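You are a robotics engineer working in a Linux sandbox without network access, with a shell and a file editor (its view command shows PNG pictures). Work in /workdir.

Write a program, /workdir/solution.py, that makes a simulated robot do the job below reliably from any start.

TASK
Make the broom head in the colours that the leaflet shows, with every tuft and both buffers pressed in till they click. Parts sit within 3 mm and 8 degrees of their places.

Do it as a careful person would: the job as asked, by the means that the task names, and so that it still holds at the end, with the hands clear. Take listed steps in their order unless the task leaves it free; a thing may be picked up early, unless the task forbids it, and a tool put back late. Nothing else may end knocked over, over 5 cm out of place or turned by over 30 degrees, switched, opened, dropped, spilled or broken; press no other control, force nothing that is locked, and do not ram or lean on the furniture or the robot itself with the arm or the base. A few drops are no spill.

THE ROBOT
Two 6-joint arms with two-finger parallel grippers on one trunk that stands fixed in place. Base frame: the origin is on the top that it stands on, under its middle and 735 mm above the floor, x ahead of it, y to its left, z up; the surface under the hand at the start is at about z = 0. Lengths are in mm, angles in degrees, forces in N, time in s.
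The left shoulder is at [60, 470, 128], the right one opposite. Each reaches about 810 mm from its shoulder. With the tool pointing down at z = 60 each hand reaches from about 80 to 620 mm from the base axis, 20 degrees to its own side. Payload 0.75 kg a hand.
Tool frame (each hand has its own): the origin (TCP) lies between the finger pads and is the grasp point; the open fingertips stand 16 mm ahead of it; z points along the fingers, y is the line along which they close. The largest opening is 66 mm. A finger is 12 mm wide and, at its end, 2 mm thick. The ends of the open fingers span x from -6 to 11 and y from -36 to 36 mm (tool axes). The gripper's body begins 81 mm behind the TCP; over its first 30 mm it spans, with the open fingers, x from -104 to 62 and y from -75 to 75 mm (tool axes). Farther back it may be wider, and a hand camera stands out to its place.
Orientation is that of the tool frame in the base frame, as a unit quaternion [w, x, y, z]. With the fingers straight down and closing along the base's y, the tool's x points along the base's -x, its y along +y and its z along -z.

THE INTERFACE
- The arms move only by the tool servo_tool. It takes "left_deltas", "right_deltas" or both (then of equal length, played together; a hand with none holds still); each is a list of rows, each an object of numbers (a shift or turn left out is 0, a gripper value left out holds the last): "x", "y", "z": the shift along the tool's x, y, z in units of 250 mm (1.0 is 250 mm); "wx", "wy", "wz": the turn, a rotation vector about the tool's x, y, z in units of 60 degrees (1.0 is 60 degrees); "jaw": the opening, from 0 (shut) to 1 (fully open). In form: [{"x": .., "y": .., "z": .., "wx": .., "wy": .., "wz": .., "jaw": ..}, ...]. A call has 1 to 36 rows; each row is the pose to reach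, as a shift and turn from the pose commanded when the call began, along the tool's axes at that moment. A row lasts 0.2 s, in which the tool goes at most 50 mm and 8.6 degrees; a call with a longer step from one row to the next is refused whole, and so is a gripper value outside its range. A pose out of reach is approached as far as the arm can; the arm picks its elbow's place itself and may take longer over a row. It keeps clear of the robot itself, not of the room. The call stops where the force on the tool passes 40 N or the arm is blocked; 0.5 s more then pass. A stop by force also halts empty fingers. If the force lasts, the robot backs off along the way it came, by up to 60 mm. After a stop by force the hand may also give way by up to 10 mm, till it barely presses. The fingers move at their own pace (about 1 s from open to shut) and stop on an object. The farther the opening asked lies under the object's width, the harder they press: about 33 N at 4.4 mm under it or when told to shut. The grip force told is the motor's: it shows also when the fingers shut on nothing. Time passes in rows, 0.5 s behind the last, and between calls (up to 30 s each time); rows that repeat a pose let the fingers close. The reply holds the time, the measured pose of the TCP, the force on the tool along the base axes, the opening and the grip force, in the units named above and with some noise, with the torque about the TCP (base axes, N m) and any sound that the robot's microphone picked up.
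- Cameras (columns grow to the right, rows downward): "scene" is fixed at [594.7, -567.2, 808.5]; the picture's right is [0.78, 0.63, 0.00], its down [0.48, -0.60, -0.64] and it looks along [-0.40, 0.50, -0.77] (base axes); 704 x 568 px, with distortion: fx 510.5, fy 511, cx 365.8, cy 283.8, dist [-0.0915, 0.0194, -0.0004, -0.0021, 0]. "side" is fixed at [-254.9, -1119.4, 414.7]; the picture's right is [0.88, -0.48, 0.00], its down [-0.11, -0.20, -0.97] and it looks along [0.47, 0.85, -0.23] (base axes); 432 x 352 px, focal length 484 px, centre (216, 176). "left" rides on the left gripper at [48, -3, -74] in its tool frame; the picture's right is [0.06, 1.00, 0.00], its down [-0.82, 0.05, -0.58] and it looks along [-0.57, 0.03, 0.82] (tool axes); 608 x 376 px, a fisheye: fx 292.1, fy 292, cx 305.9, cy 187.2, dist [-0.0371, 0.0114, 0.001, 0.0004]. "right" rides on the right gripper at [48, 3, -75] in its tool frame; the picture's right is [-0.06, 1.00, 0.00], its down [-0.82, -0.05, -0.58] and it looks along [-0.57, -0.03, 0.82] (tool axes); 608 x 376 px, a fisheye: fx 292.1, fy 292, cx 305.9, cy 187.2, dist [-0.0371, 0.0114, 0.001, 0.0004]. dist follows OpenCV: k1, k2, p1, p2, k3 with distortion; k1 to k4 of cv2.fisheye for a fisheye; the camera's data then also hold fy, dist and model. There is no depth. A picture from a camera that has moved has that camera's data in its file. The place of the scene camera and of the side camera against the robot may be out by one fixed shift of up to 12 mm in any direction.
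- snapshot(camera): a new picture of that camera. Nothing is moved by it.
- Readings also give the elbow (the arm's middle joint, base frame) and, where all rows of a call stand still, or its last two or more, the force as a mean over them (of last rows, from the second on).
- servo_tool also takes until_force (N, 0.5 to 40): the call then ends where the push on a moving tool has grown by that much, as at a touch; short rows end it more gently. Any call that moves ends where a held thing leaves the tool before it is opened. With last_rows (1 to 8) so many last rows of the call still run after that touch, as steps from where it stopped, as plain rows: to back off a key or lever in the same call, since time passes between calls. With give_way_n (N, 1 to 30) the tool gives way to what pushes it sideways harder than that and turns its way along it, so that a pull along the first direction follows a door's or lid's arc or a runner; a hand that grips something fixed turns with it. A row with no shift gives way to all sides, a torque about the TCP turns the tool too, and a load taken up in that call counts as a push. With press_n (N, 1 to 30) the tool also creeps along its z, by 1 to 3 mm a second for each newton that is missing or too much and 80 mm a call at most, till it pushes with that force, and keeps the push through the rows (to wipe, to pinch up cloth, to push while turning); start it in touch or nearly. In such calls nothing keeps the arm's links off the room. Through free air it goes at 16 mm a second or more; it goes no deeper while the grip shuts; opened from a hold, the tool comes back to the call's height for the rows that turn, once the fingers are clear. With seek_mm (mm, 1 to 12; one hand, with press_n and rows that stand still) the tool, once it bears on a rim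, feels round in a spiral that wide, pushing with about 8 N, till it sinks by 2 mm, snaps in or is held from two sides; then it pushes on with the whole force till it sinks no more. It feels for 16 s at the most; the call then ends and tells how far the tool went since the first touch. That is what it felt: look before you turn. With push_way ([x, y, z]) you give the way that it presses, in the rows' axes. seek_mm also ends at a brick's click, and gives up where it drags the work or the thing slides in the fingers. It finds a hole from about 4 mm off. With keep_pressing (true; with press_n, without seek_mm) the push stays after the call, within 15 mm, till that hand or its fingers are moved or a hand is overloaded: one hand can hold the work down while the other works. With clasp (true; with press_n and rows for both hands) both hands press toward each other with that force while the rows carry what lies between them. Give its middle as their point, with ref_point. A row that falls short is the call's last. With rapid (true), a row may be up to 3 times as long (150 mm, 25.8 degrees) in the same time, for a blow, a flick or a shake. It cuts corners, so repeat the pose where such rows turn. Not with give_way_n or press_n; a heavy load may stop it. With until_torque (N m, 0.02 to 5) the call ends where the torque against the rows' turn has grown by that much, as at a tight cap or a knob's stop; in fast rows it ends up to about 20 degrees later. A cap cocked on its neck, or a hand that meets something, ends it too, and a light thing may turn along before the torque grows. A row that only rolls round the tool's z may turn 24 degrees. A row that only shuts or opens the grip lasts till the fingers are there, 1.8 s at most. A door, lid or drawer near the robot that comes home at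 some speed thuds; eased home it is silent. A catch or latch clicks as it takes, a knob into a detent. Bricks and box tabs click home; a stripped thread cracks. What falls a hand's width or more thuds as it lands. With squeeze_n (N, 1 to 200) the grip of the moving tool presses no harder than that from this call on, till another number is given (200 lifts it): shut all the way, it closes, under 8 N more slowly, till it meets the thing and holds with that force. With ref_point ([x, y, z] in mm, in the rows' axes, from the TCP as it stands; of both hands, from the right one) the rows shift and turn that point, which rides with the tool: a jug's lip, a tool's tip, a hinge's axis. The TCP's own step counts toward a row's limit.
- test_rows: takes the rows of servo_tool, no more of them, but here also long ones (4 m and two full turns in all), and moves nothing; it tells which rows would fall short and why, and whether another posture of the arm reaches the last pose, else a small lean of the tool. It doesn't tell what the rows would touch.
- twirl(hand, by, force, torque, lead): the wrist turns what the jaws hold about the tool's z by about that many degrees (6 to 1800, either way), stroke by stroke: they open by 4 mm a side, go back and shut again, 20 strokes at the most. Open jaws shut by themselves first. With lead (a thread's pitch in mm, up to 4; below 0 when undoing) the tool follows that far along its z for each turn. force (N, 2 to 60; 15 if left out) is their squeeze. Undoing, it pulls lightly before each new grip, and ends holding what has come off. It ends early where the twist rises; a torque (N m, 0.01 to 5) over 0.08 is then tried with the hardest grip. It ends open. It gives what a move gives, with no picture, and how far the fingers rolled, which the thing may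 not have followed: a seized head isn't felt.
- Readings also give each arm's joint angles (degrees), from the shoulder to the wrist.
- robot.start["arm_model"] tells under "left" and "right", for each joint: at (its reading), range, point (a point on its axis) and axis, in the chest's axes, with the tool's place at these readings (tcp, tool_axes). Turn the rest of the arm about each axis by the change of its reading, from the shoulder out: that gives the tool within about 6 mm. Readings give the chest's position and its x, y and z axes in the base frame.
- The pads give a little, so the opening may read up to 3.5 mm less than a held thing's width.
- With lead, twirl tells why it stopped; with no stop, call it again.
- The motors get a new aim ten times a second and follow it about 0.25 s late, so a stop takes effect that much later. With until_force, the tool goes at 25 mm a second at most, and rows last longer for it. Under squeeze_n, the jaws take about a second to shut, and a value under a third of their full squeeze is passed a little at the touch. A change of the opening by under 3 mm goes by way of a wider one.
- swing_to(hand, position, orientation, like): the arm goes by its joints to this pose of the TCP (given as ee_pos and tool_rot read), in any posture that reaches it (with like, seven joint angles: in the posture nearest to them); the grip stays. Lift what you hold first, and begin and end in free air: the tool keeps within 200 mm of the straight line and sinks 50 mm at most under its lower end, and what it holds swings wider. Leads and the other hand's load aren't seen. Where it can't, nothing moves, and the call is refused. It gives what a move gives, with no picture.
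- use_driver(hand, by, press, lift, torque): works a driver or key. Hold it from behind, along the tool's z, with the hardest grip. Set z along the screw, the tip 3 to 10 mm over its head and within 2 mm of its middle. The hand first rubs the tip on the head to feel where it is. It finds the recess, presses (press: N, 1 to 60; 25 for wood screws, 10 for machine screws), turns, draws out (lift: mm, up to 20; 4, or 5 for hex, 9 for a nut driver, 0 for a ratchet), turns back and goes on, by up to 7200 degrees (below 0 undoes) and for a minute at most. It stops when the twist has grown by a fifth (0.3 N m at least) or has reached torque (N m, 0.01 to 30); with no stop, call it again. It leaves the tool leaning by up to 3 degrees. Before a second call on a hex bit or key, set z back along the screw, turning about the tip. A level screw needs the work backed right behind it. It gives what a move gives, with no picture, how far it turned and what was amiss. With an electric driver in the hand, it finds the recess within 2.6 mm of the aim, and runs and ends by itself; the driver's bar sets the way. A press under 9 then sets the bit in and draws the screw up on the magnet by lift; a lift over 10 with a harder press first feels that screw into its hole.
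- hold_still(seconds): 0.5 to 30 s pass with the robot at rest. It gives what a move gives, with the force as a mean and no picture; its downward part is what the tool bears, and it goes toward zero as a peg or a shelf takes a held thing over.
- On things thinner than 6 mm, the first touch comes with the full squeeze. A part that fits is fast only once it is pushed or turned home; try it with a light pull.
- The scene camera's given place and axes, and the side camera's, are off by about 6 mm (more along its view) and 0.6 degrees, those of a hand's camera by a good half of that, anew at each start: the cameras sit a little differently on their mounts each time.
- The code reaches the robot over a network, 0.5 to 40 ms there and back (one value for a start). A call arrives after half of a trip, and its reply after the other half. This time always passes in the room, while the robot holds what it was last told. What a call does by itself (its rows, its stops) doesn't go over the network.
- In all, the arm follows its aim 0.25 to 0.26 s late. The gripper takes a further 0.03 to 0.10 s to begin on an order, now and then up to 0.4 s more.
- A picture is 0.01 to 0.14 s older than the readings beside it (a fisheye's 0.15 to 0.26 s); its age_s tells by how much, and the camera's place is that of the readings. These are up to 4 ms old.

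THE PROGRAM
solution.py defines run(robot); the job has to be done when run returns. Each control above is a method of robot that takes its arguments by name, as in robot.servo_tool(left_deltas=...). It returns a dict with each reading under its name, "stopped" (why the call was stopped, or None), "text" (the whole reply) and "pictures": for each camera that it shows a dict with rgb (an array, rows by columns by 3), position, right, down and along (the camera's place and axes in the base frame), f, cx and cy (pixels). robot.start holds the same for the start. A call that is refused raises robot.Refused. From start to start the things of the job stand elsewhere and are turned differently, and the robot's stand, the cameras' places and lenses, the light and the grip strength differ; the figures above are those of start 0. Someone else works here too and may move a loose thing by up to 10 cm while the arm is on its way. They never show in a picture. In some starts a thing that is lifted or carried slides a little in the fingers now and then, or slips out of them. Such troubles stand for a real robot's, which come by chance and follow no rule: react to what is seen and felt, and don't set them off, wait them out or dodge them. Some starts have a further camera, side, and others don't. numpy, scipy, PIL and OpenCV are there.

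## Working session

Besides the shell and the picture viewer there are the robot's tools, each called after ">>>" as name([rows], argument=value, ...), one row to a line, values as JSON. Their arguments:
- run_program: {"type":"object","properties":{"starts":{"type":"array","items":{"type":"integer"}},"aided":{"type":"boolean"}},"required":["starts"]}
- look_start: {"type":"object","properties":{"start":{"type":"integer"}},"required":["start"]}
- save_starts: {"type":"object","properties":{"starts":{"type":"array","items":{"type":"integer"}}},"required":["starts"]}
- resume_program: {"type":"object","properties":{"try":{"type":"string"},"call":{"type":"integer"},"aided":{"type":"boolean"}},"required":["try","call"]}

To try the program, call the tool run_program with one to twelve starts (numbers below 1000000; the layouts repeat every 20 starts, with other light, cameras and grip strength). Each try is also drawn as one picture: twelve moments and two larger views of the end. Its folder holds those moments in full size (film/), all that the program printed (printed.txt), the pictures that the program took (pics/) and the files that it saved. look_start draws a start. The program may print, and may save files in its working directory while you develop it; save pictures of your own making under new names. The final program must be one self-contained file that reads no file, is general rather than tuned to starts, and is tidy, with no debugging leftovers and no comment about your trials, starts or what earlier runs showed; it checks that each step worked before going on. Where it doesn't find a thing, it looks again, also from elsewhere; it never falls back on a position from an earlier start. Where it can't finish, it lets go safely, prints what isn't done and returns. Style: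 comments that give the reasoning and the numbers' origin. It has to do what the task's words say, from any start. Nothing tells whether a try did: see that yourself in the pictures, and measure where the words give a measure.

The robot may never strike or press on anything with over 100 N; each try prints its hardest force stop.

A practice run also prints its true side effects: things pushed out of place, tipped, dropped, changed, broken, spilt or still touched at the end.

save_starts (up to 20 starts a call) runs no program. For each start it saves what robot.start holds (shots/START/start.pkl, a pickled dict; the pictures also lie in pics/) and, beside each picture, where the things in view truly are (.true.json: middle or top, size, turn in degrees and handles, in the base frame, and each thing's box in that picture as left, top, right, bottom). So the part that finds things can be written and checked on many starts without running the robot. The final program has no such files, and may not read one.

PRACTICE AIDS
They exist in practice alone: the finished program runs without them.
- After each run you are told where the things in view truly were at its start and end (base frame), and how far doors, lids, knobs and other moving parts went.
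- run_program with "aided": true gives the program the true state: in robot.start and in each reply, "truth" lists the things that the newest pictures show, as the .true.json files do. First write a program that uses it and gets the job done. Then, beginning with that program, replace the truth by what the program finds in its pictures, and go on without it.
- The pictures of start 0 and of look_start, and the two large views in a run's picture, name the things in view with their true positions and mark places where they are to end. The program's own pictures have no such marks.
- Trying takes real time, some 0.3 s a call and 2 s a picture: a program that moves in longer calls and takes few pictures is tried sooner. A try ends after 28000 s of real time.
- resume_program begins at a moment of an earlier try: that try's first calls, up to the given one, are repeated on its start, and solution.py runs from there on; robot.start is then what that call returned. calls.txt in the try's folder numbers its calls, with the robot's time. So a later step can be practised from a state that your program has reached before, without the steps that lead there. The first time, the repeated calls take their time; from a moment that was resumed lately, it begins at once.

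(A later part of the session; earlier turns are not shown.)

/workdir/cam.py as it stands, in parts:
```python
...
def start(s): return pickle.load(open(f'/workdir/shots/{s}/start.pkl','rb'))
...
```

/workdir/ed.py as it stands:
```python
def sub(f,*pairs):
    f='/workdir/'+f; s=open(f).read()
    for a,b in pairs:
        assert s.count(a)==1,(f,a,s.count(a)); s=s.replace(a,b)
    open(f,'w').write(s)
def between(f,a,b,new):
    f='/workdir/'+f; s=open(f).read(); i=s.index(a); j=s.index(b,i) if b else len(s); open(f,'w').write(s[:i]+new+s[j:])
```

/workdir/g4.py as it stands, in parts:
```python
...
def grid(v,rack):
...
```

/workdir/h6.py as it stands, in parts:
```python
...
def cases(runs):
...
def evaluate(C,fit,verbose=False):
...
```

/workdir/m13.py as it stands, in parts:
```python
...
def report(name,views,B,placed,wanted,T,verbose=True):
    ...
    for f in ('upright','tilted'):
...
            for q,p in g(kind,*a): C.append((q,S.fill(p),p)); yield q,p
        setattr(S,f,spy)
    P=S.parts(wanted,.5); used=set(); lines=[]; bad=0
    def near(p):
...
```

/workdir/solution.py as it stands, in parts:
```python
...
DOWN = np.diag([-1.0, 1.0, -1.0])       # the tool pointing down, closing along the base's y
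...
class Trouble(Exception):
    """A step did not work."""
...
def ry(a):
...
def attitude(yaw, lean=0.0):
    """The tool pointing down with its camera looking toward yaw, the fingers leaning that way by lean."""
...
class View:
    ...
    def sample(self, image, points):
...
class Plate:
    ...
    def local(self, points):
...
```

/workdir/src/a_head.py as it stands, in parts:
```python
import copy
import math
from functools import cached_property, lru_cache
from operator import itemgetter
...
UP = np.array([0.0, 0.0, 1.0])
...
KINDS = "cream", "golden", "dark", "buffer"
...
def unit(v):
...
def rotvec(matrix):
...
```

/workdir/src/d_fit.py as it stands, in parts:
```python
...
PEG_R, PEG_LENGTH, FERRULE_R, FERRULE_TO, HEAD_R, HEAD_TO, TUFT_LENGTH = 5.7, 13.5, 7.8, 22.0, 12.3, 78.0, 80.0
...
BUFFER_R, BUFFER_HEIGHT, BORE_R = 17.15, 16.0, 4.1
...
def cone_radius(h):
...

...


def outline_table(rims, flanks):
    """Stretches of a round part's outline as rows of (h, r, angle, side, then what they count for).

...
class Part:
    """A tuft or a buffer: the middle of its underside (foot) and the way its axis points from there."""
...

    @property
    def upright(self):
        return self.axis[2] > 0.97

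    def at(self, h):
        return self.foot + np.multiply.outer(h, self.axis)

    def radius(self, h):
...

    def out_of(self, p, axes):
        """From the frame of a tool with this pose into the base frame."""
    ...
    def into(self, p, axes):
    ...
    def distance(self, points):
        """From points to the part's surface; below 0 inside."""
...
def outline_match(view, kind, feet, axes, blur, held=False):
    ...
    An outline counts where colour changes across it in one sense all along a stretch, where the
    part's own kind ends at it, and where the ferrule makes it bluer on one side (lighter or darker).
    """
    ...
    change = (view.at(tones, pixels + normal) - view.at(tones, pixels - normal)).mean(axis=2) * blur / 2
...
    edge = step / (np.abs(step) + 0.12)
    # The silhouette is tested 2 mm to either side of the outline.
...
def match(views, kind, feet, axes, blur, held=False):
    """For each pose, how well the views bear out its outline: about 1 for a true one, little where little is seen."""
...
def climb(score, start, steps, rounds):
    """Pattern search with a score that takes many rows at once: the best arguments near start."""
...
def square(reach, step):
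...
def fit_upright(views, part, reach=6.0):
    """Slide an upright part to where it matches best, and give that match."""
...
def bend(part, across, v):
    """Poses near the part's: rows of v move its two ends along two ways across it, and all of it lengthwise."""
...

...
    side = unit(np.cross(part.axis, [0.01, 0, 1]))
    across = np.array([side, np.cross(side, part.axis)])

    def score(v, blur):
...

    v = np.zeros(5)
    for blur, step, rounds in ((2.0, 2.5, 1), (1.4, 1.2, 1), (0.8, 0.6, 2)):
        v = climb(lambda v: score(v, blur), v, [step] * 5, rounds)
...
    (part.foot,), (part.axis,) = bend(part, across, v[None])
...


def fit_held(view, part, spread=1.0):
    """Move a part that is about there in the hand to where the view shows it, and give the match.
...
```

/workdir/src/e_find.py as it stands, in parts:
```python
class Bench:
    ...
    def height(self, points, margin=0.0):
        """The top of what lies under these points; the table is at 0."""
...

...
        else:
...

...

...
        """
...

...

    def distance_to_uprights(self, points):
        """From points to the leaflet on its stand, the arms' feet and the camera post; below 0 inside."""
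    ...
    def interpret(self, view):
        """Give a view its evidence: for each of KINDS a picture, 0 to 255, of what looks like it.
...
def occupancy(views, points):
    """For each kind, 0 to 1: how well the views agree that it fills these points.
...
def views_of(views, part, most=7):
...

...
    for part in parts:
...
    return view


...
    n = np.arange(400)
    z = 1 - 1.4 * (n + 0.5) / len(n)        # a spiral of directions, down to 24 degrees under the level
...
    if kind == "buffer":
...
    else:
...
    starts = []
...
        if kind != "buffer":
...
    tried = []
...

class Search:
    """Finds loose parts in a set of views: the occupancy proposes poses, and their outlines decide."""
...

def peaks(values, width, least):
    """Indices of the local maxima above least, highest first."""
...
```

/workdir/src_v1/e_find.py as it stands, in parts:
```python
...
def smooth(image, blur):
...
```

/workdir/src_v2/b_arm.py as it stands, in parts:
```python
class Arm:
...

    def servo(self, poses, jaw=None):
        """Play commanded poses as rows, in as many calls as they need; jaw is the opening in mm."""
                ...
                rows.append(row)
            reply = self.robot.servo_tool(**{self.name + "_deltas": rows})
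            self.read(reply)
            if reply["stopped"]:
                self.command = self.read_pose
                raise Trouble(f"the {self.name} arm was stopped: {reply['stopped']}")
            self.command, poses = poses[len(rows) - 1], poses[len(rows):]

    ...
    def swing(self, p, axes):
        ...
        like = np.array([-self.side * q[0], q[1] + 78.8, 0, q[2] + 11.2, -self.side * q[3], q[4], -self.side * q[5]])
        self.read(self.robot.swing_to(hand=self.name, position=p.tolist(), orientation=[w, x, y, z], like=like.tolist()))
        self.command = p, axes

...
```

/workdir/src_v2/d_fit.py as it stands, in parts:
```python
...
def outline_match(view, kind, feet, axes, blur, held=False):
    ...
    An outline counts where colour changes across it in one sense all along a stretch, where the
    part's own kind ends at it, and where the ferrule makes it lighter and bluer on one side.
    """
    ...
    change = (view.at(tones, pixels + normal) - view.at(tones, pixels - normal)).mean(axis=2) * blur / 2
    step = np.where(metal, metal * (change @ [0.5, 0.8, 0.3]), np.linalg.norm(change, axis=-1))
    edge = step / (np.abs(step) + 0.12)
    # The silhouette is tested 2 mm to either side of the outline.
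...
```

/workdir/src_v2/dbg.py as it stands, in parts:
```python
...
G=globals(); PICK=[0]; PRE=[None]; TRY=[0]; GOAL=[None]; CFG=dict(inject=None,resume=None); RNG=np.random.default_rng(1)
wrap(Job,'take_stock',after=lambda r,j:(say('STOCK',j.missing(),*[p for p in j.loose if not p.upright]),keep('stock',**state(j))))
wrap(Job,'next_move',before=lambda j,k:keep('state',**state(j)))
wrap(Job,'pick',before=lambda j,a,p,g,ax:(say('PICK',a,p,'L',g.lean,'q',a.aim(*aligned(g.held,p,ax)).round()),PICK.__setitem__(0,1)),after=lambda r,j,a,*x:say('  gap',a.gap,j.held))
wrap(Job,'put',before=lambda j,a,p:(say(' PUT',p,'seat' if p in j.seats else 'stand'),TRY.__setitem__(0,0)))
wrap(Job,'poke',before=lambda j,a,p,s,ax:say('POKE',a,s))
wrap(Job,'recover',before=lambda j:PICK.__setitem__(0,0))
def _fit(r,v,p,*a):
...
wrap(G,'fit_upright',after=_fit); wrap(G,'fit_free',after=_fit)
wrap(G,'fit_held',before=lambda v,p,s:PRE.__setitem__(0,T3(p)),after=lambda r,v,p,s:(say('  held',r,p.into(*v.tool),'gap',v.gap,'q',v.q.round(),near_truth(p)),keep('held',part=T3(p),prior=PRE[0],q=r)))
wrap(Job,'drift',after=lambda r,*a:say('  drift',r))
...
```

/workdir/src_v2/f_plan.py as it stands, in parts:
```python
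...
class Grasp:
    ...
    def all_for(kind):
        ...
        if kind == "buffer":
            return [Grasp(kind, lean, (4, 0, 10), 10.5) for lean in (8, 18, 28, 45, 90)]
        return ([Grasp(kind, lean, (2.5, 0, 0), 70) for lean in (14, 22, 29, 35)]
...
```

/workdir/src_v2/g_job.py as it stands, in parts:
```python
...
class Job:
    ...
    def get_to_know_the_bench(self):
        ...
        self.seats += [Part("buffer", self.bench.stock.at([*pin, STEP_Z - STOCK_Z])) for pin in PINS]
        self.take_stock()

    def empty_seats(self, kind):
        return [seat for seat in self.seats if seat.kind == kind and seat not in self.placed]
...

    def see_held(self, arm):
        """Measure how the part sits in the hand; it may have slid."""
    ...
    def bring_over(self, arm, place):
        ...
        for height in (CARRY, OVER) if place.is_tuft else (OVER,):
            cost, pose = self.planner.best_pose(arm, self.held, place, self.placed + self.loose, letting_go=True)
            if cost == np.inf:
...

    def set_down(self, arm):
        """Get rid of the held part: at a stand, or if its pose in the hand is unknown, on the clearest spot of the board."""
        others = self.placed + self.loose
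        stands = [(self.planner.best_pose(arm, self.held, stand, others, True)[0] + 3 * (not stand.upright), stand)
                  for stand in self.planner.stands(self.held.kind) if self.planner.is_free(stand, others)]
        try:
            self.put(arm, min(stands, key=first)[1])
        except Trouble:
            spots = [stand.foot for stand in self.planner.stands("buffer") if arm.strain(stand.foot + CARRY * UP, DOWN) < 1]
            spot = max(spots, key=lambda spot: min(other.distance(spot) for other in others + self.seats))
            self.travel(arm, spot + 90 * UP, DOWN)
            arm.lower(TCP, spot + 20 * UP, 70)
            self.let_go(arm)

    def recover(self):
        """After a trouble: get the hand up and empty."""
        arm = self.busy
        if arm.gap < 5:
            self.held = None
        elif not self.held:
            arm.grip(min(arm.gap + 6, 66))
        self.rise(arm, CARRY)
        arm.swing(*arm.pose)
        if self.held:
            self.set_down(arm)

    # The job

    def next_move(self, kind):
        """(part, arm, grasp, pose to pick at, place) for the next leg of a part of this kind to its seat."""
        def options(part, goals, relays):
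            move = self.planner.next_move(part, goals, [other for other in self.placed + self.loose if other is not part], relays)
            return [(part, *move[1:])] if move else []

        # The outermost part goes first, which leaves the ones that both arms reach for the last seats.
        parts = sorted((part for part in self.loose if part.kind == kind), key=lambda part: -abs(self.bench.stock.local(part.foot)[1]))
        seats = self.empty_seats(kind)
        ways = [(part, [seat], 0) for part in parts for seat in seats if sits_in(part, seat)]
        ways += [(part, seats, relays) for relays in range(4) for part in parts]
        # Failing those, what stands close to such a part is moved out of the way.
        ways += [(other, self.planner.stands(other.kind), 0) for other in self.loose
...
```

```bash
cd /workdir && cp -r src src_v2 && python3 - <<'EOF'
from ed import *
sub('src/d_fit.py',
('''    step = np.where(metal, metal * (change @ [0.5, 0.8, 0.3]), np.linalg.norm(change, axis=-1))
''','''    bluer = change @ [0, 1, 0.3]
    step = np.where(metal, metal * bluer * (1 + 0.5 * np.abs(change[..., 0]) / (np.abs(bluer) + 0.015)), np.linalg.norm(change, axis=-1))
'''),
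("where the ferrule makes it lighter and bluer on one side.","where the ferrule makes it bluer on one side (lighter or darker)."))
between('src/d_fit.py','def fit_free','def fit_held','''def fit_free(views, part, bench):
    """Move and turn a part that lies or leans to where it matches best and is borne, and give that match."""
    side = unit(np.cross(part.axis, [0.01, 0, 1]))
    across = np.array([side, np.cross(side, part.axis)])

    def score(v, blur):
        poses = bend(part, across, v)
        return match(views, part.kind, *poses, blur) - bench.unrest(part.kind, *poses)

    v = np.zeros(5)
    for blur, step, rounds in ((2.0, 2.5, 1), (1.4, 1.2, 1), (0.8, 0.6, 2)):
        v = climb(lambda v: score(v, blur), v, [step] * 5, rounds)
    quality = score(v[None], 0.8)[0]
    (part.foot,), (part.axis,) = bend(part, across, v[None])
    return quality


''')
sub('src/e_find.py',
('''    def distance_to_uprights''','''    def clearances(self, kind, feet, axes):
        """For poses of a part: how far its underside is over the bench, at nine places along it."""
        if kind == "buffer":        # round the rim of its lower face
            side = np.cross(axes, [0.01, 0, 1])
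            side /= np.linalg.norm(side, axis=1, keepdims=True)
            rim = ring(8)[:, :2] @ np.stack([side, np.cross(side, axes)], axis=1) * (BUFFER_R - 2)
            points = (feet + (axes[:, 2:] < 0) * BUFFER_HEIGHT * axes)[:, None] + rim
        else:
            points = feet[:, None] + SECTIONS[:, :1] * axes[:, None]
            points[..., 2] -= SECTIONS[:, 1] * np.hypot(axes[:, :1], axes[:, 1:2])
        return points[..., 2] - self.height(points, -2)

    def unrest(self, kind, feet, axes):
        """A cost for poses that sink into the bench or are not borne on both sides of their middle.

        It grows slowly, as a part may also lean on something that is not known.
        """
        gaps = self.clearances(kind, feet, axes)
        halves = (gaps, gaps) if kind == "buffer" else (gaps[:, :6], gaps[:, 4:])
        return sum(0.03 * np.log1p((half.min(axis=1) / 2.5) ** 2) for half in halves)

    def laid_down(self, middles, headings):
        """(feet, axes) of tufts that have their middles over these points, point these ways, and lie as low as they can."""
        level = np.c_[np.cos(headings), np.sin(headings), 0 * headings]
        along = SECTIONS[:, 0] - TUFT_LENGTH / 2
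        least = self.height(middles[:, None] + along[:, None] * level[:, None]) + SECTIONS[:, 1]
        slopes = np.arange(-0.6, 0.61, 0.04)
        heights = (least[:, None] - slopes[:, None] * (along - 5)).max(axis=2)      # of its weight, 5 mm toward the head
        rise = slopes[heights.argmin(axis=1)][:, None]
        axes = level * np.sqrt(1 - rise ** 2) + rise * UP
        return np.c_[middles[:, :2], heights.min(axis=1) - 5 * rise[:, 0]] - TUFT_LENGTH / 2 * axes, axes

    def distance_to_uprights'''))
sub('src/d_fit.py',('''def outline_table''','''SECTIONS = np.array([(2, PEG_R), (PEG_LENGTH, FERRULE_R)] + [(h, cone_radius(h)) for h in np.linspace(FERRULE_TO, HEAD_TO, 7)])


def outline_table'''))
between('src/e_find.py','class Search','def peaks','''def without(view, parts):
    """A copy of the view in which these parts are blanked out, so that their outlines prove no other part."""
    view = copy.copy(view)
    view.clear = view.clear.copy()
    for part in parts:
        side = unit(np.cross(part.axis, [1, 0.1, 0.01]))
        spokes = ring(12)[:, :2] @ [side, np.cross(side, part.axis)]
        points = np.concatenate([part.at(h) + (part.radius(h) + 2) * spokes for h in np.linspace(0, part.length + 2, 4)])
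        if np.all((points - view.eye) @ view.axes[:, 2] > 0):
            cv2.fillConvexPoly(view.clear, cv2.convexHull(view.project(points).astype(np.int32)), 0)
    return view


def fit_lying(views, bench, kind, spot, filled):
    """Fits (match, part) of a part that lies or leans near spot; filled(points) tells where it may be."""
    n = np.arange(400)
    z = 1 - 1.4 * (n + 0.5) / len(n)        # a spiral of directions, down to 24 degrees under the level
    ways = np.c_[np.sqrt(1 - z * z) * np.cos(2.4 * n), np.sqrt(1 - z * z) * np.sin(2.4 * n), z]
    if kind == "buffer":
        ways = ways[z > -0.1][::2]
        families = [(spot - ways * BUFFER_HEIGHT / 2, ways)]
    else:
        axes = np.tile(ways, (6, 1))
        places, headings = np.repeat(spot + square(32, 4), 36, axis=0), np.tile(np.radians(np.arange(0, 360, 10)), 17 * 17)
        families = [(spot - axes * np.repeat(np.arange(28, 74, 9), len(n))[:, None], axes), bench.laid_down(places, headings)]
    starts = []
    for feet, axes in families:
        unrest = bench.unrest(kind, feet, axes)
        if kind != "buffer":
            sign = np.mean([filled(feet + h * axes) for h in (6, 27, 35, 43, 51, 59, 67, 75)], axis=0)
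            best = np.argsort(unrest - sign)[:250]
            feet, axes, unrest = feet[best], axes[best], unrest[best]
        scores = match(views, kind, feet, axes, 2.0) - unrest
        starts += zip(scores, feet, axes)
    starts.sort(key=first, reverse=True)
    # Which end is the head shows only in the details, so the best poses that differ are all refined.
    tried = []
    for _, foot, axis in starts:
        if len(tried) < 3 and all(math.dist(foot, other) > 14 for other in tried):
            tried.append(foot)
            part = Part(kind, foot, axis)
            yield fit_free(views, part, bench), part


class Search:
    """Finds loose parts in a set of views: the occupancy proposes poses, and their outlines decide."""

    PITCH, ORIGIN = 5.0, np.array([110.0, -570.0, 5.0])     # the grid covers the board and a hand's width round it

    def __init__(self, views, bench, known):
        self.views, self.bench, self.known = views, bench, list(known)
        self.grid = self.ORIGIN + self.PITCH * np.moveaxis(np.indices((104, 229, 24)), 0, -1)
        self.free = (self.grid[..., 2] > bench.height(self.grid, 3) + 1) & (bench.distance_to_uprights(self.grid) > 6)
        self.volume = np.zeros((4,) + self.free.shape, np.float32)

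    def weigh(self):
        self.volume[:, self.free] = occupancy(self.views, self.grid[self.free])
        for part in self.known:
            self.erase(part)

    def filled(self, kind, points):
        cells = np.moveaxis((points - self.ORIGIN) / self.PITCH, -1, 0)
        return ndimage.map_coordinates(self.volume[KINDS.index(kind)], cells, order=1)

    def fill(self, part):
        return self.filled(part.kind, part.at(np.linspace(0.4, 0.9, 6) * part.length)).mean()

    def erase(self, part):
        middle = ((part.at(part.length / 2) - self.ORIGIN) / self.PITCH).astype(int)
        near = tuple(slice(max(0, k - 14), k + 15) for k in middle)
        self.volume[(slice(None),) + near] *= part.distance(self.grid[near]) > 6

    def upright(self, kind):
        """Parts that stand on what is under them, or in a hole there."""
        floor = self.grid[:, :, 0] * [1, 1, 0]
        floor[..., 2] = self.bench.height(floor)
        if kind == "buffer":        # a black disc with none around it
            r = self.PITCH * np.hypot(*np.mgrid[-6:7, -6:7])
            disc, around = r < 15, (r > 24) & (r < 32)
            signs = ndimage.convolve(self.filled(kind, floor + 11 * UP), disc / disc.sum() - around / around.sum())
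        else:
            signs = smooth(np.mean([self.filled(kind, floor + h * UP) for h in range(30, 67, 9)], axis=0), 0.7)
        for place in peaks(signs, 7, 0.3)[:12]:
            x, y, z = floor[place]
            heights = {z, float(self.bench.height(floor[place], 6)), float(self.bench.height(floor[place], -6))}
            if kind != "buffer":
                heights |= {seat[2] for seat in self.bench.seats if math.dist(seat[:2], (x, y)) < 8}
            parts = [Part(kind, (x, y, z)) for z in heights]
            views = views_of(self.views, parts[0])
            if len(views) >= 2:
                yield max(((fit_upright(views, part), part) for part in parts), key=first)

    def tilted(self, kind, most):
        """Parts at any angle through the densest spots that are left."""
        for cell in peaks(ndimage.gaussian_filter(self.volume[KINDS.index(kind)], 1.0), 7, 0.25)[:most]:
            views = views_of(self.views, Part("buffer", self.grid[cell]))
            if len(views) >= 2:
                yield from fit_lying(views, self.bench, kind, self.grid[cell], lambda points: self.filled(kind, points))

    def parts(self, wanted, least):
        """The parts that match by least or more, the best first, and as many of each kind as wanted at the most."""
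        wanted, doubtful, before = dict(wanted), [], len(self.known)

        def take(candidates, limit):
            for quality, part in sorted(candidates, key=first, reverse=True):
                if quality > limit(part) and self.fill(part) > 0.2 and wanted[part.kind] > 0:
                    wanted[part.kind] -= 1
                    self.known.append(part)
                    self.erase(part)
                else:
                    doubtful.append((quality, part))

        self.weigh()
        # A buffer that leans on an edge still matches a level one by 0.85.
        take([found for kind in KINDS if wanted[kind] for found in self.upright(kind)], lambda part: 0.65 if part.is_tuft else 0.9)
        if any(wanted.values()):
            self.views = [without(view, self.known) for view in self.views]
            self.weigh()
            take(doubtful + [found for kind in KINDS if wanted[kind] for found in self.tilted(kind, 4 + 2 * wanted[kind])], lambda part: least)
        return self.known[before:]


''')
sub('src/a_head.py',('import math\n','import copy\nimport math\n'))
sub('m13.py',("def spy(kind,g=getattr(S,f)):","def spy(kind,*a,g=getattr(S,f)):"),("in g(kind):","in g(kind,*a):"),("S.parts(wanted)","S.parts(wanted,.5)"))
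EOF
cat > runm.sh <<'EOF'
(python3 m13.py 017_start{2,8,11} 016_start3 > /tmp/o1.txt 2>&1 &  python3 m13.py 017_start{17,5,12} 016_start16 > /tmp/o2.txt 2>&1; wait); cat /tmp/o1.txt /tmp/o2.txt
EOF
OMP_NUM_THREADS=1 bash runm.sh | cut -c1-190
```

```text
017_start2:init 38 views 21s true 16 of 16 bad 0 phantoms [(0.59, 'gold'), (0.47, 'crea'), (0.41, 'crea')]
  ok dark q0.71 f0.87 d0.8 tilt 0/0 z52
  ok golden q1.11 f0.82 d0.8 tilt 84/86 z10
  ok cream q1.00 f0.57 d1.2 tilt 55/58 z25
017_start2:r0 28 views 16s true 10 of 10 bad 0 phantoms [(0.66, 'dark'), (0.62, 'gold'), (0.59, 'dark')]
  ok golden q0.71 f0.84 d0.2 tilt 0/0 z52
  ok golden q1.10 f0.81 d1.1 tilt 84/86 z10
  ok dark q0.96 f0.88 d5.3 tilt 79/67 z54
017_start2:r1 28 views 14s true 10 of 10 bad 0 phantoms [(0.67, 'dark'), (0.67, 'dark'), (0.43, 'gold')]
  ok cream q0.72 f0.58 d0.6 tilt 0/0 z52
  ok golden q1.09 f0.79 d0.8 tilt 86/86 z10
  ok dark q0.94 f0.85 d3.4 tilt 75/67 z54
017_start8:init 38 views 11s true 16 of 16 bad 0 phantoms [(0.57, 'dark'), (0.56, 'dark'), (0.36, 'dark')]
  ok dark q0.97 f0.84 d1.1 tilt 86/86 z10
017_start8:r0 28 views 31s true 16 of 16 bad 0 phantoms [(0.61, 'dark'), (0.5, 'crea'), (0.48, 'dark')]
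  ok golden q1.13 f0.74 d0.7 tilt 84/86 z22
  ok buffer q1.07 f0.79 d1.1 tilt 24/25 z27
  ok cream q1.01 f0.91 d1.7 tilt 94/97 z41
  ok dark q0.97 f0.82 d1.2 tilt 86/86 z10
  ok dark q0.97 f0.79 d0.6 tilt 84/86 z22
  ok buffer q0.96 f0.53 d2.6 tilt 19/19 z39
  ok dark q0.91 f0.42 d0.7 tilt 87/86 z22
017_start8:r1 28 views 20s true 16 of 16 bad 0 phantoms [(0.72, 'gold'), (0.69, 'crea'), (0.68, 'gold')]
  ok golden q1.08 f0.88 d0.8 tilt 84/86 z22
  ok cream q0.99 f0.89 d0.5 tilt 97/97 z41
  ok dark q0.98 f0.79 d1.3 tilt 86/86 z10
  ok dark q0.97 f0.79 d0.6 tilt 86/86 z22
  ok buffer q0.95 f0.56 d3.1 tilt 22/19 z39
  ok dark q0.88 f0.48 d0.4 tilt 87/86 z22
  ok buffer q0.86 f0.85 d2.9 tilt 21/25 z27
017_start11:init 38 views 11s true 16 of 16 bad 0 phantoms [(0.64, 'crea'), (0.46, 'crea'), (0.44, 'crea')]
  ok cream q0.99 f0.59 d0.6 tilt 85/86 z10
017_start11:r0 28 views 10s true 10 of 10 bad 0 phantoms [(0.64, 'crea'), (0.64, 'crea'), (0.64, 'crea')]
  ok cream q0.96 f0.78 d1.0 tilt 84/86 z10
017_start11:r1 28 views 9s true 10 of 10 bad 0 phantoms [(0.58, 'crea'), (0.5, 'crea'), (0.5, 'crea')]
  ok cream q1.00 f0.70 d0.4 tilt 86/86 z10
016_start3:init 38 views 8s true 16 of 16 bad 0 phantoms [(0.62, 'gold'), (0.62, 'gold'), (0.33, 'buff')]
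  ok golden q1.04 f0.81 d1.3 tilt 85/86 z10
016_start3:562 14 views 12s true 6 of 5 bad 2 phantoms [(0.66, 'dark'), (0.65, 'dark'), (0.51, 'buff')]
  ok dark q1.03 f0.83 d1.2 tilt 86/87 z22
  MISSED dark b [274. 266.  52.] tilt0 cands(q,f,d,tilt) []
  MISSED dark b [ 488. -108.   52.] tilt0 cands(q,f,d,tilt) []
017_start17:init 38 views 17s true 16 of 16 bad 0 phantoms [(0.53, 'crea'), (0.53, 'crea'), (0.5, 'crea')]
  ok cream q0.92 f0.54 d0.8 tilt 57/64 z27
017_start17:r0 28 views 21s true 10 of 10 bad 0 phantoms [(0.54, 'dark'), (0.54, 'dark'), (0.53, 'crea')]
  ok buffer q1.06 f0.60 d0.4 tilt 0/180 z20
  ok cream q0.99 f0.87 d0.4 tilt 92/92 z26
  ok dark q0.95 f0.84 d1.0 tilt 85/87 z22
  ok cream q0.77 f0.57 d1.8 tilt 82/86 z22
017_start17:r1 28 views 17s true 10 of 10 bad 0 phantoms [(0.51, 'crea'), (0.5, 'crea'), (0.46, 'crea')]
  ok buffer q1.06 f0.50 d0.4 tilt 0/180 z20
  ok dark q0.97 f0.78 d1.1 tilt 85/87 z22
  ok cream q0.96 f0.86 d0.6 tilt 93/92 z26
  ok cream q0.71 f0.51 d2.7 tilt 80/86 z22
017_start5:init 38 views 5s true 16 of 16 bad 0 phantoms [(0.35, 'buff'), (0.31, 'buff'), (0.29, 'dark')]
017_start5:r0 28 views 19s true 16 of 16 bad 0 phantoms [(0.66, 'buff'), (0.58, 'dark'), (0.55, 'buff')]
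  ok golden q0.97 f0.85 d0.5 tilt 86/86 z46
  ok dark q0.96 f0.89 d1.5 tilt 94/94 z16
  ok buffer q0.84 f0.57 d6.6 tilt 0/23 z26
017_start5:r1 28 views 19s true 16 of 16 bad 0 phantoms [(0.63, 'buff'), (0.59, 'dark'), (0.57, 'buff')]
  ok dark q0.96 f0.91 d1.6 tilt 94/94 z16
  ok golden q0.90 f0.69 d0.3 tilt 86/86 z46
  ok buffer q0.86 f0.24 d4.5 tilt 0/23 z26
017_start12:init 38 views 4s true 16 of 16 bad 0 phantoms [(0.36, 'buff'), (0.33, 'buff'), (0.33, 'buff')]
017_start12:r0 28 views 22s true 10 of 10 bad 0 phantoms [(0.58, 'gold'), (0.57, 'buff'), (0.53, 'dark')]
  ok buffer q1.12 f0.89 d1.0 tilt 25/22 z26
  ok cream q1.03 f0.65 d0.4 tilt 85/86 z22
  ok dark q0.96 f0.85 d0.8 tilt 86/86 z22
  ok golden q0.92 f0.76 d0.5 tilt 87/87 z46
017_start12:r1 28 views 18s true 10 of 10 bad 0 phantoms [(0.61, 'crea'), (0.55, 'dark'), (0.55, 'crea')]
  ok buffer q1.15 f0.87 d0.9 tilt 24/22 z26
  ok dark q1.03 f0.79 d0.8 tilt 84/86 z22
  ok cream q0.95 f0.53 d1.2 tilt 84/86 z22
  ok golden q0.90 f0.70 d0.7 tilt 87/87 z46
016_start16:init 38 views 9s true 16 of 16 bad 0 phantoms [(0.58, 'dark'), (0.58, 'dark'), (0.4, 'buff')]
  ok dark q1.01 f0.57 d0.4 tilt 86/86 z10
016_start16:738 15 views 9s true 3 of 3 bad 1 phantoms [(0.47, 'dark'), (0.46, 'dark'), (0.44, 'dark')]
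  ok dark q0.86 f0.79 d1.2 tilt 84/86 z33
  MISSED rubber [243. 328.  20.] tilt0 cands(q,f,d,tilt) []
016_start16:790 15 views 6s true 3 of 3 bad 1 phantoms [(0.38, 'buff'), (0.37, 'buff'), (0.33, 'dark')]
  MISSED dark b [ 289. -167.   33.] tilt86 cands(q,f,d,tilt) []
016_start16:842 15 views 10s true 3 of 3 bad 1 phantoms [(0.54, 'dark'), (0.46, 'dark'), (0.43, 'dark')]
  ok dark q0.84 f0.74 d1.4 tilt 84/86 z33
  MISSED rubber [243. 328.  20.] tilt0 cands(q,f,d,tilt) []
016_start16:894 15 views 5s true 3 of 3 bad 1 phantoms [(0.38, 'buff'), (0.37, 'buff'), (0.33, 'buff')]
  MISSED dark b [ 289. -167.   33.] tilt86 cands(q,f,d,tilt) []
016_start16:937 29 views 9s true 3 of 3 bad 0 phantoms [(0.44, 'dark'), (0.38, 'buff'), (0.37, 'buff')]
  ok dark q0.87 f0.76 d1.2 tilt 84/86 z33
016_start16:1203 14 views 9s true 3 of 3 bad 1 phantoms [(0.64, 'dark'), (0.47, 'dark'), (0.45, 'dark')]
  ok dark q1.04 f0.92 d2.7 tilt 99/99 z32
  MISSED rubber [243. 328.  20.] tilt0 cands(q,f,d,tilt) []
016_start16:1298 14 views 8s true 4 of 3 bad 3 phantoms [(0.65, 'dark'), (0.35, 'dark'), (0.33, 'dark')]
  ok dark q1.21 f0.89 d0.9 tilt 84/86 z22
  MISSED dark b [ 434. -242.   30.] tilt98 cands(q,f,d,tilt) [(0.65, 0.87, 22, 66)]
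  MISSED rubber [243. 328.  20.] tilt0 cands(q,f,d,tilt) []
  MISSED rubber [234. 251.  20.] tilt0 cands(q,f,d,tilt) []
```

```bash
cd /workdir && grep -h "stopped" runs/010_start14/say.txt | grep reply | cut -c1-330 | head -3; python3 - <<'EOF'
from ed import *
sub('src/e_find.py',
('''def fit_lying(views, bench, kind, spot, filled):
    """Fits (match, part) of a part that lies or leans near spot; filled(points) tells where it may be."""''','''def fit_lying(views, bench, kind, spot):
    """Some fits (match, part) of a part that lies or leans near spot."""'''),
('''np.mean([filled(feet + h * axes) for h in (6, 27, 35, 43, 51, 59, 67, 75)], axis=0)''','''np.mean([occupancy(views, feet + h * axes)[KINDS.index(kind)] for h in (6, 28, 39, 51, 63, 74)], axis=0)'''),
(''', self.grid[cell], lambda points: self.filled(kind, points))''',''', self.grid[cell])'''))
sub('src/d_fit.py',('''    quality = score(v[None], 0.8)[0]
    (part.foot,), (part.axis,) = bend(part, across, v[None])
    return quality
''','''    quality, (feet, axes) = score(v[None], 0.8)[0], bend(part, across, v[None])
    part.foot, part.axis = feet[0] + np.clip(-bench.clearances(part.kind, feet, axes).min(), 0, 3) * UP, axes[0]
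    return quality
'''),
('''    def at(self, h):
''','''    @property
    def middle(self):
        return self.at(self.length / 2)

    def at(self, h):
'''))
import re
for f in ('e_find','f_plan','g_job'):
    s=open(f'src/{f}.py').read(); s=re.sub(r'(\w+)\.at\(\1\.length / 2\)',r'\1.middle',s); open(f'src/{f}.py','w').write(s)
sub('src/f_plan.py',('(8, 18, 28, 45, 90)','(8, 18, 28, 45)'))
sub('src/b_arm.py',
('''            reply = self.robot.servo_tool(**{self.name + "_deltas": rows})
            self.read(reply)
            if reply["stopped"]:
                self.command = self.read_pose
                raise Trouble(f"the {self.name} arm was stopped: {reply['stopped']}")
''','''            self.call(self.robot.servo_tool, **{self.name + "_deltas": rows})
'''),
('''    def servo(self''','''    def call(self, control, **arguments):
        try:
            reply = control(**arguments)
        except self.robot.Refused as refusal:
            raise Trouble(f"the {self.name} arm's move was refused ({refusal})") from None
        self.read(reply)
        if reply["stopped"]:
            self.command = self.read_pose
            raise Trouble(f"the {self.name} arm was {reply['stopped']}")

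    def servo(self'''),
('''        self.read(self.robot.swing_to(hand=self.name, position=p.tolist(), orientation=[w, x, y, z], like=like.tolist()))
''','''        self.call(self.robot.swing_to, hand=self.name, position=p.tolist(), orientation=[w, x, y, z], like=like.tolist())
'''))
between('src/g_job.py','        self.take_stock()\n\n    def empty_seats','    def see_held','''        self.take_stock(0.55)

    def empty_seats(self, kind):
        return [seat for seat in self.seats if seat.kind == kind and seat not in self.placed]

    def missing(self):
        return {kind: len(self.empty_seats(kind)) - sum(part.kind == kind for part in self.loose) for kind in KINDS}

    def others(self, part=None):
        return [other for other in self.placed + self.loose if other is not part]

    def take_stock(self, least):
        """Forget the loose parts that the pictures no longer show in their places, and search them for the missing."""
        def still_there(part):
            views = [view for view in views_of(self.views, part, 5) if np.linalg.norm(view.eye - part.foot) < 380]
            return len(views) < 3 or (fit_upright(views, part) if part.upright else fit_free(views, part, self.bench)) > 0.6

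        self.loose = list(filter(still_there, self.loose))
        if any(self.missing().values()):
            self.loose += Search(self.views, self.bench, self.others()).parts(self.missing(), least)

    def search(self, nth):
        """Look for what is missing: on the side of the arm that last worked, then on the other.

        Clutter matches a part by up to 0.7, so a poor match is believed only when there is nowhere else to look.
        """
        self.views = self.views[-len(STATIONS):]
        for arm, least in zip(sorted(self.arms, key=lambda arm: arm is not self.busy), (0.75, 0.55)):
            self.views += [self.bench.interpret(view) for view in self.survey(arm, nth)]
            self.take_stock(least)
            if not any(self.missing().values()):
                return

    def inspect(self, arm, part, axes):
        """Measure a part again from just above, as it may have rolled or been moved."""
        # The fingers hide nothing that lies 14 degrees from their direction, seen from the camera.
        sight, camera = axes @ ry(-14)[:, 2], axes @ [48, 0, -74]
        p = part.middle - camera - sight * (part.middle[2] - camera[2] - OVER) / sight[2]
        stands, self.views = part.is_tuft and part.upright, []
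        for aside in (0,) if stands else (-30, 30):     # only two views tell how a part is tilted
            self.travel(arm, p + aside * axes[:, 1] * [1, 1, 0], axes, jaw=opening_for(part))
            self.views.append(self.bench.interpret(arm.look()))
        level, tilted = copy.copy(part), copy.copy(part)
        fits = [(fit_upright(self.views, level, 12) + 0.1, level)] if part.upright else []      # the likelier pose
        if not stands:
            views = [without(view, self.others(part)) for view in self.views]
            fits += [(fit_free(views, tilted, self.bench), tilted), *fit_lying(views, self.bench, part.kind, part.middle)]
        quality, found = max(fits, key=first)
        if quality < 0.6:
            self.loose.remove(part)
            raise Trouble(f"the {part.kind} part is no longer where it was")
        part.foot, part.axis, self.views = found.foot, found.axis, []

    def look_over(self):
        """See from above that every seat still has its part, and count those that do not as empty."""
        views = []
        for arm in sorted(self.arms, key=lambda arm: arm is not self.busy):
            for y in (35, 125):
                self.travel(arm, self.bench.stock.at([60, arm.side * y, 150]), attitude(0, -20), jaw=66)
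                views.append(self.bench.interpret(arm.look()))
        for seat in self.seats:
            view = min(views, key=lambda view: math.dist(view.eye[:2], seat.foot[:2]))
            top = seat.at(seat.length) + ring(12) * 0.7 * seat.radius(seat.length)
            if view.sample(view.evidence[KINDS.index(seat.kind)], top).mean() < 255 / 4:
                self.placed.remove(seat)

    # Handling

    def pick(self, arm, part, grasp, pose):
        p, axes = pose
        self.travel(arm, np.r_[p[:2], OVER], axes)
        self.loose.remove(part)
        arm.hover(p, axes, TCP, 10)
        if arm.lower(TCP, p) > 3:
            raise Trouble(f"something is in the fingers' way to the {part.kind} part")
        taken = part.into(*arm.pose)
        arm.grip(0)
        if not -7 < arm.gap - 2 * part.radius(part.length) < 2:     # the pads give, so the opening reads too small
            raise Trouble(f"the fingers did not close on the {part.kind} part")
        self.held = Part(part.kind, taken.foot * [1, 0, 1], unit(taken.axis * [1, 0, 1]))       # the pads centre it

''')
between('src/g_job.py','    def set_down',None,'''    def set_down(self, arm):
        """Get rid of the held part: at a stand or, failing that, by touch on the clearest spot of the board."""
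        others = self.others()
        stands = [(self.planner.best_pose(arm, self.held, stand, others, True)[0] + 3 * (not stand.upright), stand)
                  for stand in self.planner.stands(self.held.kind) if self.planner.is_free(stand, others)]
        try:
            self.put(arm, min(stands, key=first)[1])
        except Trouble:
            if self.held and arm.gap > 5:
                spots = [stand.foot for stand in self.planner.stands("buffer") if arm.strain(stand.foot + CARRY * UP, DOWN) < 1]
                spot = max(spots, key=lambda spot: min(other.distance(spot) for other in others + self.seats))
                self.travel(arm, spot + 90 * UP, DOWN)
                arm.lower(TCP, spot + 20 * UP, 70)
                self.let_go(arm)
            self.held = None

    def recover(self):
        """After a trouble: get the hand up and empty."""
        arm = self.busy
        if arm.gap < 5:
            self.held = None
        elif not self.held:
            arm.grip(min(arm.gap + 6, 66))
        self.rise(arm, CARRY)
        if self.held:
            self.set_down(arm)

    # The job

    def next_move(self, kind):
        """(part, arm, grasp, the tool's attitude, place) for the next leg of a part of this kind to its seat."""
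        # The outermost part goes first, which leaves the ones that both arms reach for the last seats.
        parts = sorted((part for part in self.loose if part.kind == kind), key=lambda part: -abs(self.bench.stock.local(part.foot)[1]))
        seats = self.empty_seats(kind)
        ways = [(part, [seat], 0) for part in parts for seat in seats if part.sits_in(seat)]
        ways += [(part, seats, relays) for relays in range(4) for part in parts]
        # Failing those, what is close to such a part or seat is moved out of the way.
        ways += [(other, [stand for stand in self.planner.stands(other.kind) if math.dist(stand.middle, other.middle) > 100], 0)
                 for other in self.loose if any(0 < math.dist(other.middle, blocked.middle) < 90 for blocked in parts + seats)]
        for part, goals, relays in ways if parts else ():
            move = self.planner.next_move(part, goals, self.others(part), relays)
            if move:
                _, arm, grasp, (_, axes), place = move
                return part, arm, grasp, axes, place
        raise Trouble(f"no {kind} part is found that can be brought to a seat")

    def step(self, kind):
        part, arm, grasp, axes, place = self.next_move(kind)
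        if place in self.seats and part.sits_in(place):
            self.poke(arm, part, place, axes)
            return
        self.inspect(arm, part, axes)
        _, pose = self.planner.best_pose(arm, grasp.held, part, self.others(part))
        if pose:        # else it lies otherwise than was thought, and the next step plans anew
            self.pick(arm, part, grasp, pose)
            self.put(arm, place)

    def work(self):
        """The leaflet's order is that of KINDS. A start takes 16 to 30 steps and hardly more than two troubles."""
        troubles = 0
        for _ in range(90):
            try:
                if len(self.placed) == len(self.seats):
                    self.look_over()
                kinds = [kind for kind in KINDS if self.empty_seats(kind)]
                if not kinds:
                    return
                self.step(kinds[0])
            except Trouble as trouble:
                troubles += 1
                if troubles > 10:
                    raise
                print(f"Trying again: {trouble}")
                self.recover()
                self.search(troubles - 1)
        raise Trouble("too many steps led nowhere")

    def report(self):
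        if not self.seats:
            print("Not done: no part was set.")
        for kind in KINDS:
            if self.empty_seats(kind):
                print(f"Not done: {len(self.empty_seats(kind))} {kind} part(s) are not set.")
        for seat in self.silent:
            print(f"Not sure: the {seat.kind} part at {seat.foot[:2].round()} was pressed, but gave no click.")
        if self.seats and len(self.placed) == len(self.seats) and not self.silent:
            print("Done: all tufts and both buffers clicked home.")


def run(robot):
    job = Job(robot)
    try:
        job.get_to_know_the_bench()
        job.work()
    except Trouble as trouble:
        print(f"Stopped: {trouble}")
    try:
        if job.held:
            job.recover()
        job.use(None)
    except Trouble as trouble:
        print(f"The hand is not clear: {trouble}")
    job.report()
''')
s=open('src/g_job.py').read(); s=s.replace('self.placed + self.loose, letting_go','self.others(), letting_go'); open('src/g_job.py','w').write(s)
sub('src/d_fit.py',('''    def out_of(self''','''    def sits_in(self, seat):
        return self.upright and math.dist(self.foot[:2], seat.foot[:2]) < 4

    def out_of(self'''))
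sub('src/dbg.py',
("wrap(Job,'take_stock',after=lambda r,j:","wrap(Job,'take_stock',after=lambda r,j,l:"),
("wrap(Job,'pick',before=lambda j,a,p,g,ax:(say('PICK',a,p,'L',g.lean,'q',a.aim(*aligned(g.held,p,ax)).round()),PICK.__setitem__(0,1)),after=","wrap(Job,'next_move',after=lambda r,j,k:say('PICK',r[1],r[0],'L',r[2].lean,'q',r[1].aim(*aligned(r[2].held,r[0],r[3])).round()))\nwrap(Job,'pick',after="))
between('src/dbg.py',"wrap(Job,'recover'","wrap(G,'fit_held'",'''QS=[]
wrap(G,'fit_upright',after=lambda r,*a:QS.append(r)); wrap(G,'fit_free',after=lambda r,*a:QS.append(r))
_insp=Job.inspect
def _inspect(j,a,p,ax):
    QS.clear()
    try: _insp(j,a,p,ax)
    finally: say('  look',max(QS,default=0.),p,near_truth(p),np.array(QS)); keep('look',part=T3(p),q=max(QS,default=0))
Job.inspect=_inspect
wrap(Job,'look_over',after=lambda r,j:(say('OVER',len(j.placed)),keep('over',**state(j))))
_travel=Job.travel
def _chaos(j,a,p,ax,jaw=None):
    if j.held and CFG.get('drops') and math.dist(a.pose[0][:2],p[:2])>60 and RNG.random()<CFG['rate']:
        CFG['drops']-=1; f=RNG.uniform(.1,1); q=a.pose[0]+f*(p-a.pose[0]); q[2]=p[2]; _travel(j,a,q,ax); a.grip(45); a.grip(0); say('PRINT dev drop',q)
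        raise Trouble('dropped')
    _travel(j,a,p,ax,jaw)
Job.travel=_chaos
''')
EOF
cat > cfg.py <<'EOF'
CFG.update(drops=3,rate=.2)
EOF
./mk.sh src/dbg.py cfg.py && python3 -c "import solution" && python3 -m pyflakes solution.py 2>&1 | head; (OMP_NUM_THREADS=1 python3 m13.py 017_start8:r 017_start17:r 017_start12:r | grep -E "views|FALSE|MISSED|cream" | cut -c1-150 > /tmp/o1.txt &  cat > /tmp/h7.py <<'EOF'
import sys; sys.path.insert(0,'/workdir')
from h6 import *
C=list(cases(['010_start0','010_start9','010_start14','016_start3','016_start16'])); evaluate(C,fit_held,True)
EOF
OMP_NUM_THREADS=1 python3 /tmp/h7.py; wait; cat /tmp/o1.txt)
```

```text
571 788s    reply servo_tool {'stopped': 'stopped in row 2 (right hand): the force on the tool passed its limit at 43 N (the readings are from after the stop); the commanded pose is now the measured one', 'stopped in row 2 (right hand)': 'the force on the tool passed its limit at 43 N (the readings are from after the stop); the 
634 873s    reply servo_tool {'stopped': 'stopped in row 11 (right hand): the held thing left the tool; the commanded pose is now the measured one', 'heard': 'thud', 'stopped in row 11 (right hand)': 'the held thing left the tool; the commanded pose is now the measured one'}
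697 958s    reply servo_tool {'stopped': 'stopped in row 8 (right hand): the force on the tool passed its limit at 45 N (the readings are from after the stop); the commanded pose is now the measured one', 'stopped in row 8 (right hand)': 'the force on the tool passed its limit at 45 N (the readings are from after the stop); the 
python3.13: No module named pyflakes
    016_start3 430 golden 58 [-1.37 -0.11 -0.26  4.63  0.93] 1
    016_start3 649 dark 48 [-0.29 -1.34  1.25  0.06  0.9 ] 5
    016_start16 624 dark 68 [ 1.46  0.66 -0.41 -9.46  0.86] 10
    016_start16 958 dark 68 [-1.67  1.03  1.24 -4.31  0.88] 10
    016_start16 1220 dark 90 [ 1.32 -0.07 -1.38 -1.41  0.98] 85
    016_start16 1316 dark 48 [-2.32  1.42  1.81 -3.52  1.  ] 4
  cream 30 mean [ 0.19 -0.24  0.8   0.11  1.04] rms [0.88 0.9  1.35 0.85] minq 0.81
  golden 20 mean [ 0.28 -0.3   1.06 -0.2   1.  ] rms [0.8  0.57 1.64 0.67] minq 0.89
  dark 20 mean [ 0.07 -0.3   1.09 -0.49  0.94] rms [0.63 1.01 1.45 0.81] minq 0.85
  buffer 12 mean [-0.23  0.09 -0.29  0.59  0.97] rms [1.05 0.87 1.06 0.92] minq 0.91
  lean 6 mean [-0.48  0.27  0.38 -2.33  0.92] rms [1.53 0.94 1.19 4.9 ] minq 0.86
017_start8:r0 28 views 30s true 16 of 16 bad 0 phantoms [(0.61, 'dark'), (0.48, 'dark'), (0.46, 'dark')]
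  ok cream q1.01 f0.91 d1.7 tilt 94/97 z41
017_start8:r1 28 views 20s true 16 of 16 bad 0 phantoms [(0.72, 'gold'), (0.69, 'crea'), (0.68, 'gold')]
  ok cream q0.99 f0.89 d0.5 tilt 97/97 z41
017_start17:r0 28 views 16s true 10 of 10 bad 0 phantoms [(0.54, 'dark'), (0.54, 'dark'), (0.53, 'crea')]
  ok cream q0.99 f0.87 d0.4 tilt 92/92 z26
  ok cream q0.77 f0.59 d2.2 tilt 82/86 z22
017_start17:r1 28 views 17s true 10 of 10 bad 0 phantoms [(0.51, 'crea'), (0.5, 'crea'), (0.46, 'crea')]
  ok cream q0.96 f0.86 d0.7 tilt 93/92 z26
  ok cream q0.71 f0.51 d3.1 tilt 80/86 z22
017_start12:r0 28 views 24s true 10 of 10 bad 0 phantoms [(0.58, 'gold'), (0.57, 'buff'), (0.53, 'dark')]
  ok cream q1.03 f0.65 d0.3 tilt 85/86 z22
017_start12:r1 28 views 21s true 10 of 10 bad 0 phantoms [(0.61, 'crea'), (0.55, 'dark'), (0.55, 'crea')]
  ok cream q0.95 f0.53 d1.2 tilt 84/86 z22
```

```bash
cd /workdir && python3 - <<'EOF'
from ed import *
between('src/g_job.py','    def travel','    @staticmethod\n    def rise','''    def travel(self, arm, p, axes, jaw=None):
        """Rise, cross above the tufts and come down to a pose. Long ways and turns keep well short of the leaflet."""
        self.use(arm)
        height = CARRY if self.held and self.held.is_tuft else OVER
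        way = [(np.r_[at[:2], max(at[2], height)], turned) for at, turned in (arm.pose, (p, axes))]
        (start, start_axes), short = way[0], self.calibration.stock.place[0] + 140 if self.calibration.stock else np.inf
        if max(start[0], p[0]) > short and (math.dist(start[:2], p[:2]) > 100 or np.linalg.norm(rotvec(start_axes.T @ axes)) > 20):
            way[1:1] = [(np.r_[min(at[0], short), at[1:]], turned) for at, turned in way]
        arm.move(*[arm.within_reach(*pose) for pose in way + [(p, axes)]], jaw=jaw)

''')
EOF
cat > cfg.py <<'EOF'
CFG.update(drops=2,rate=.15)
EOF
./mk.sh src/dbg.py cfg.py && python3 -c "import solution"
```

```text
(no output)
```

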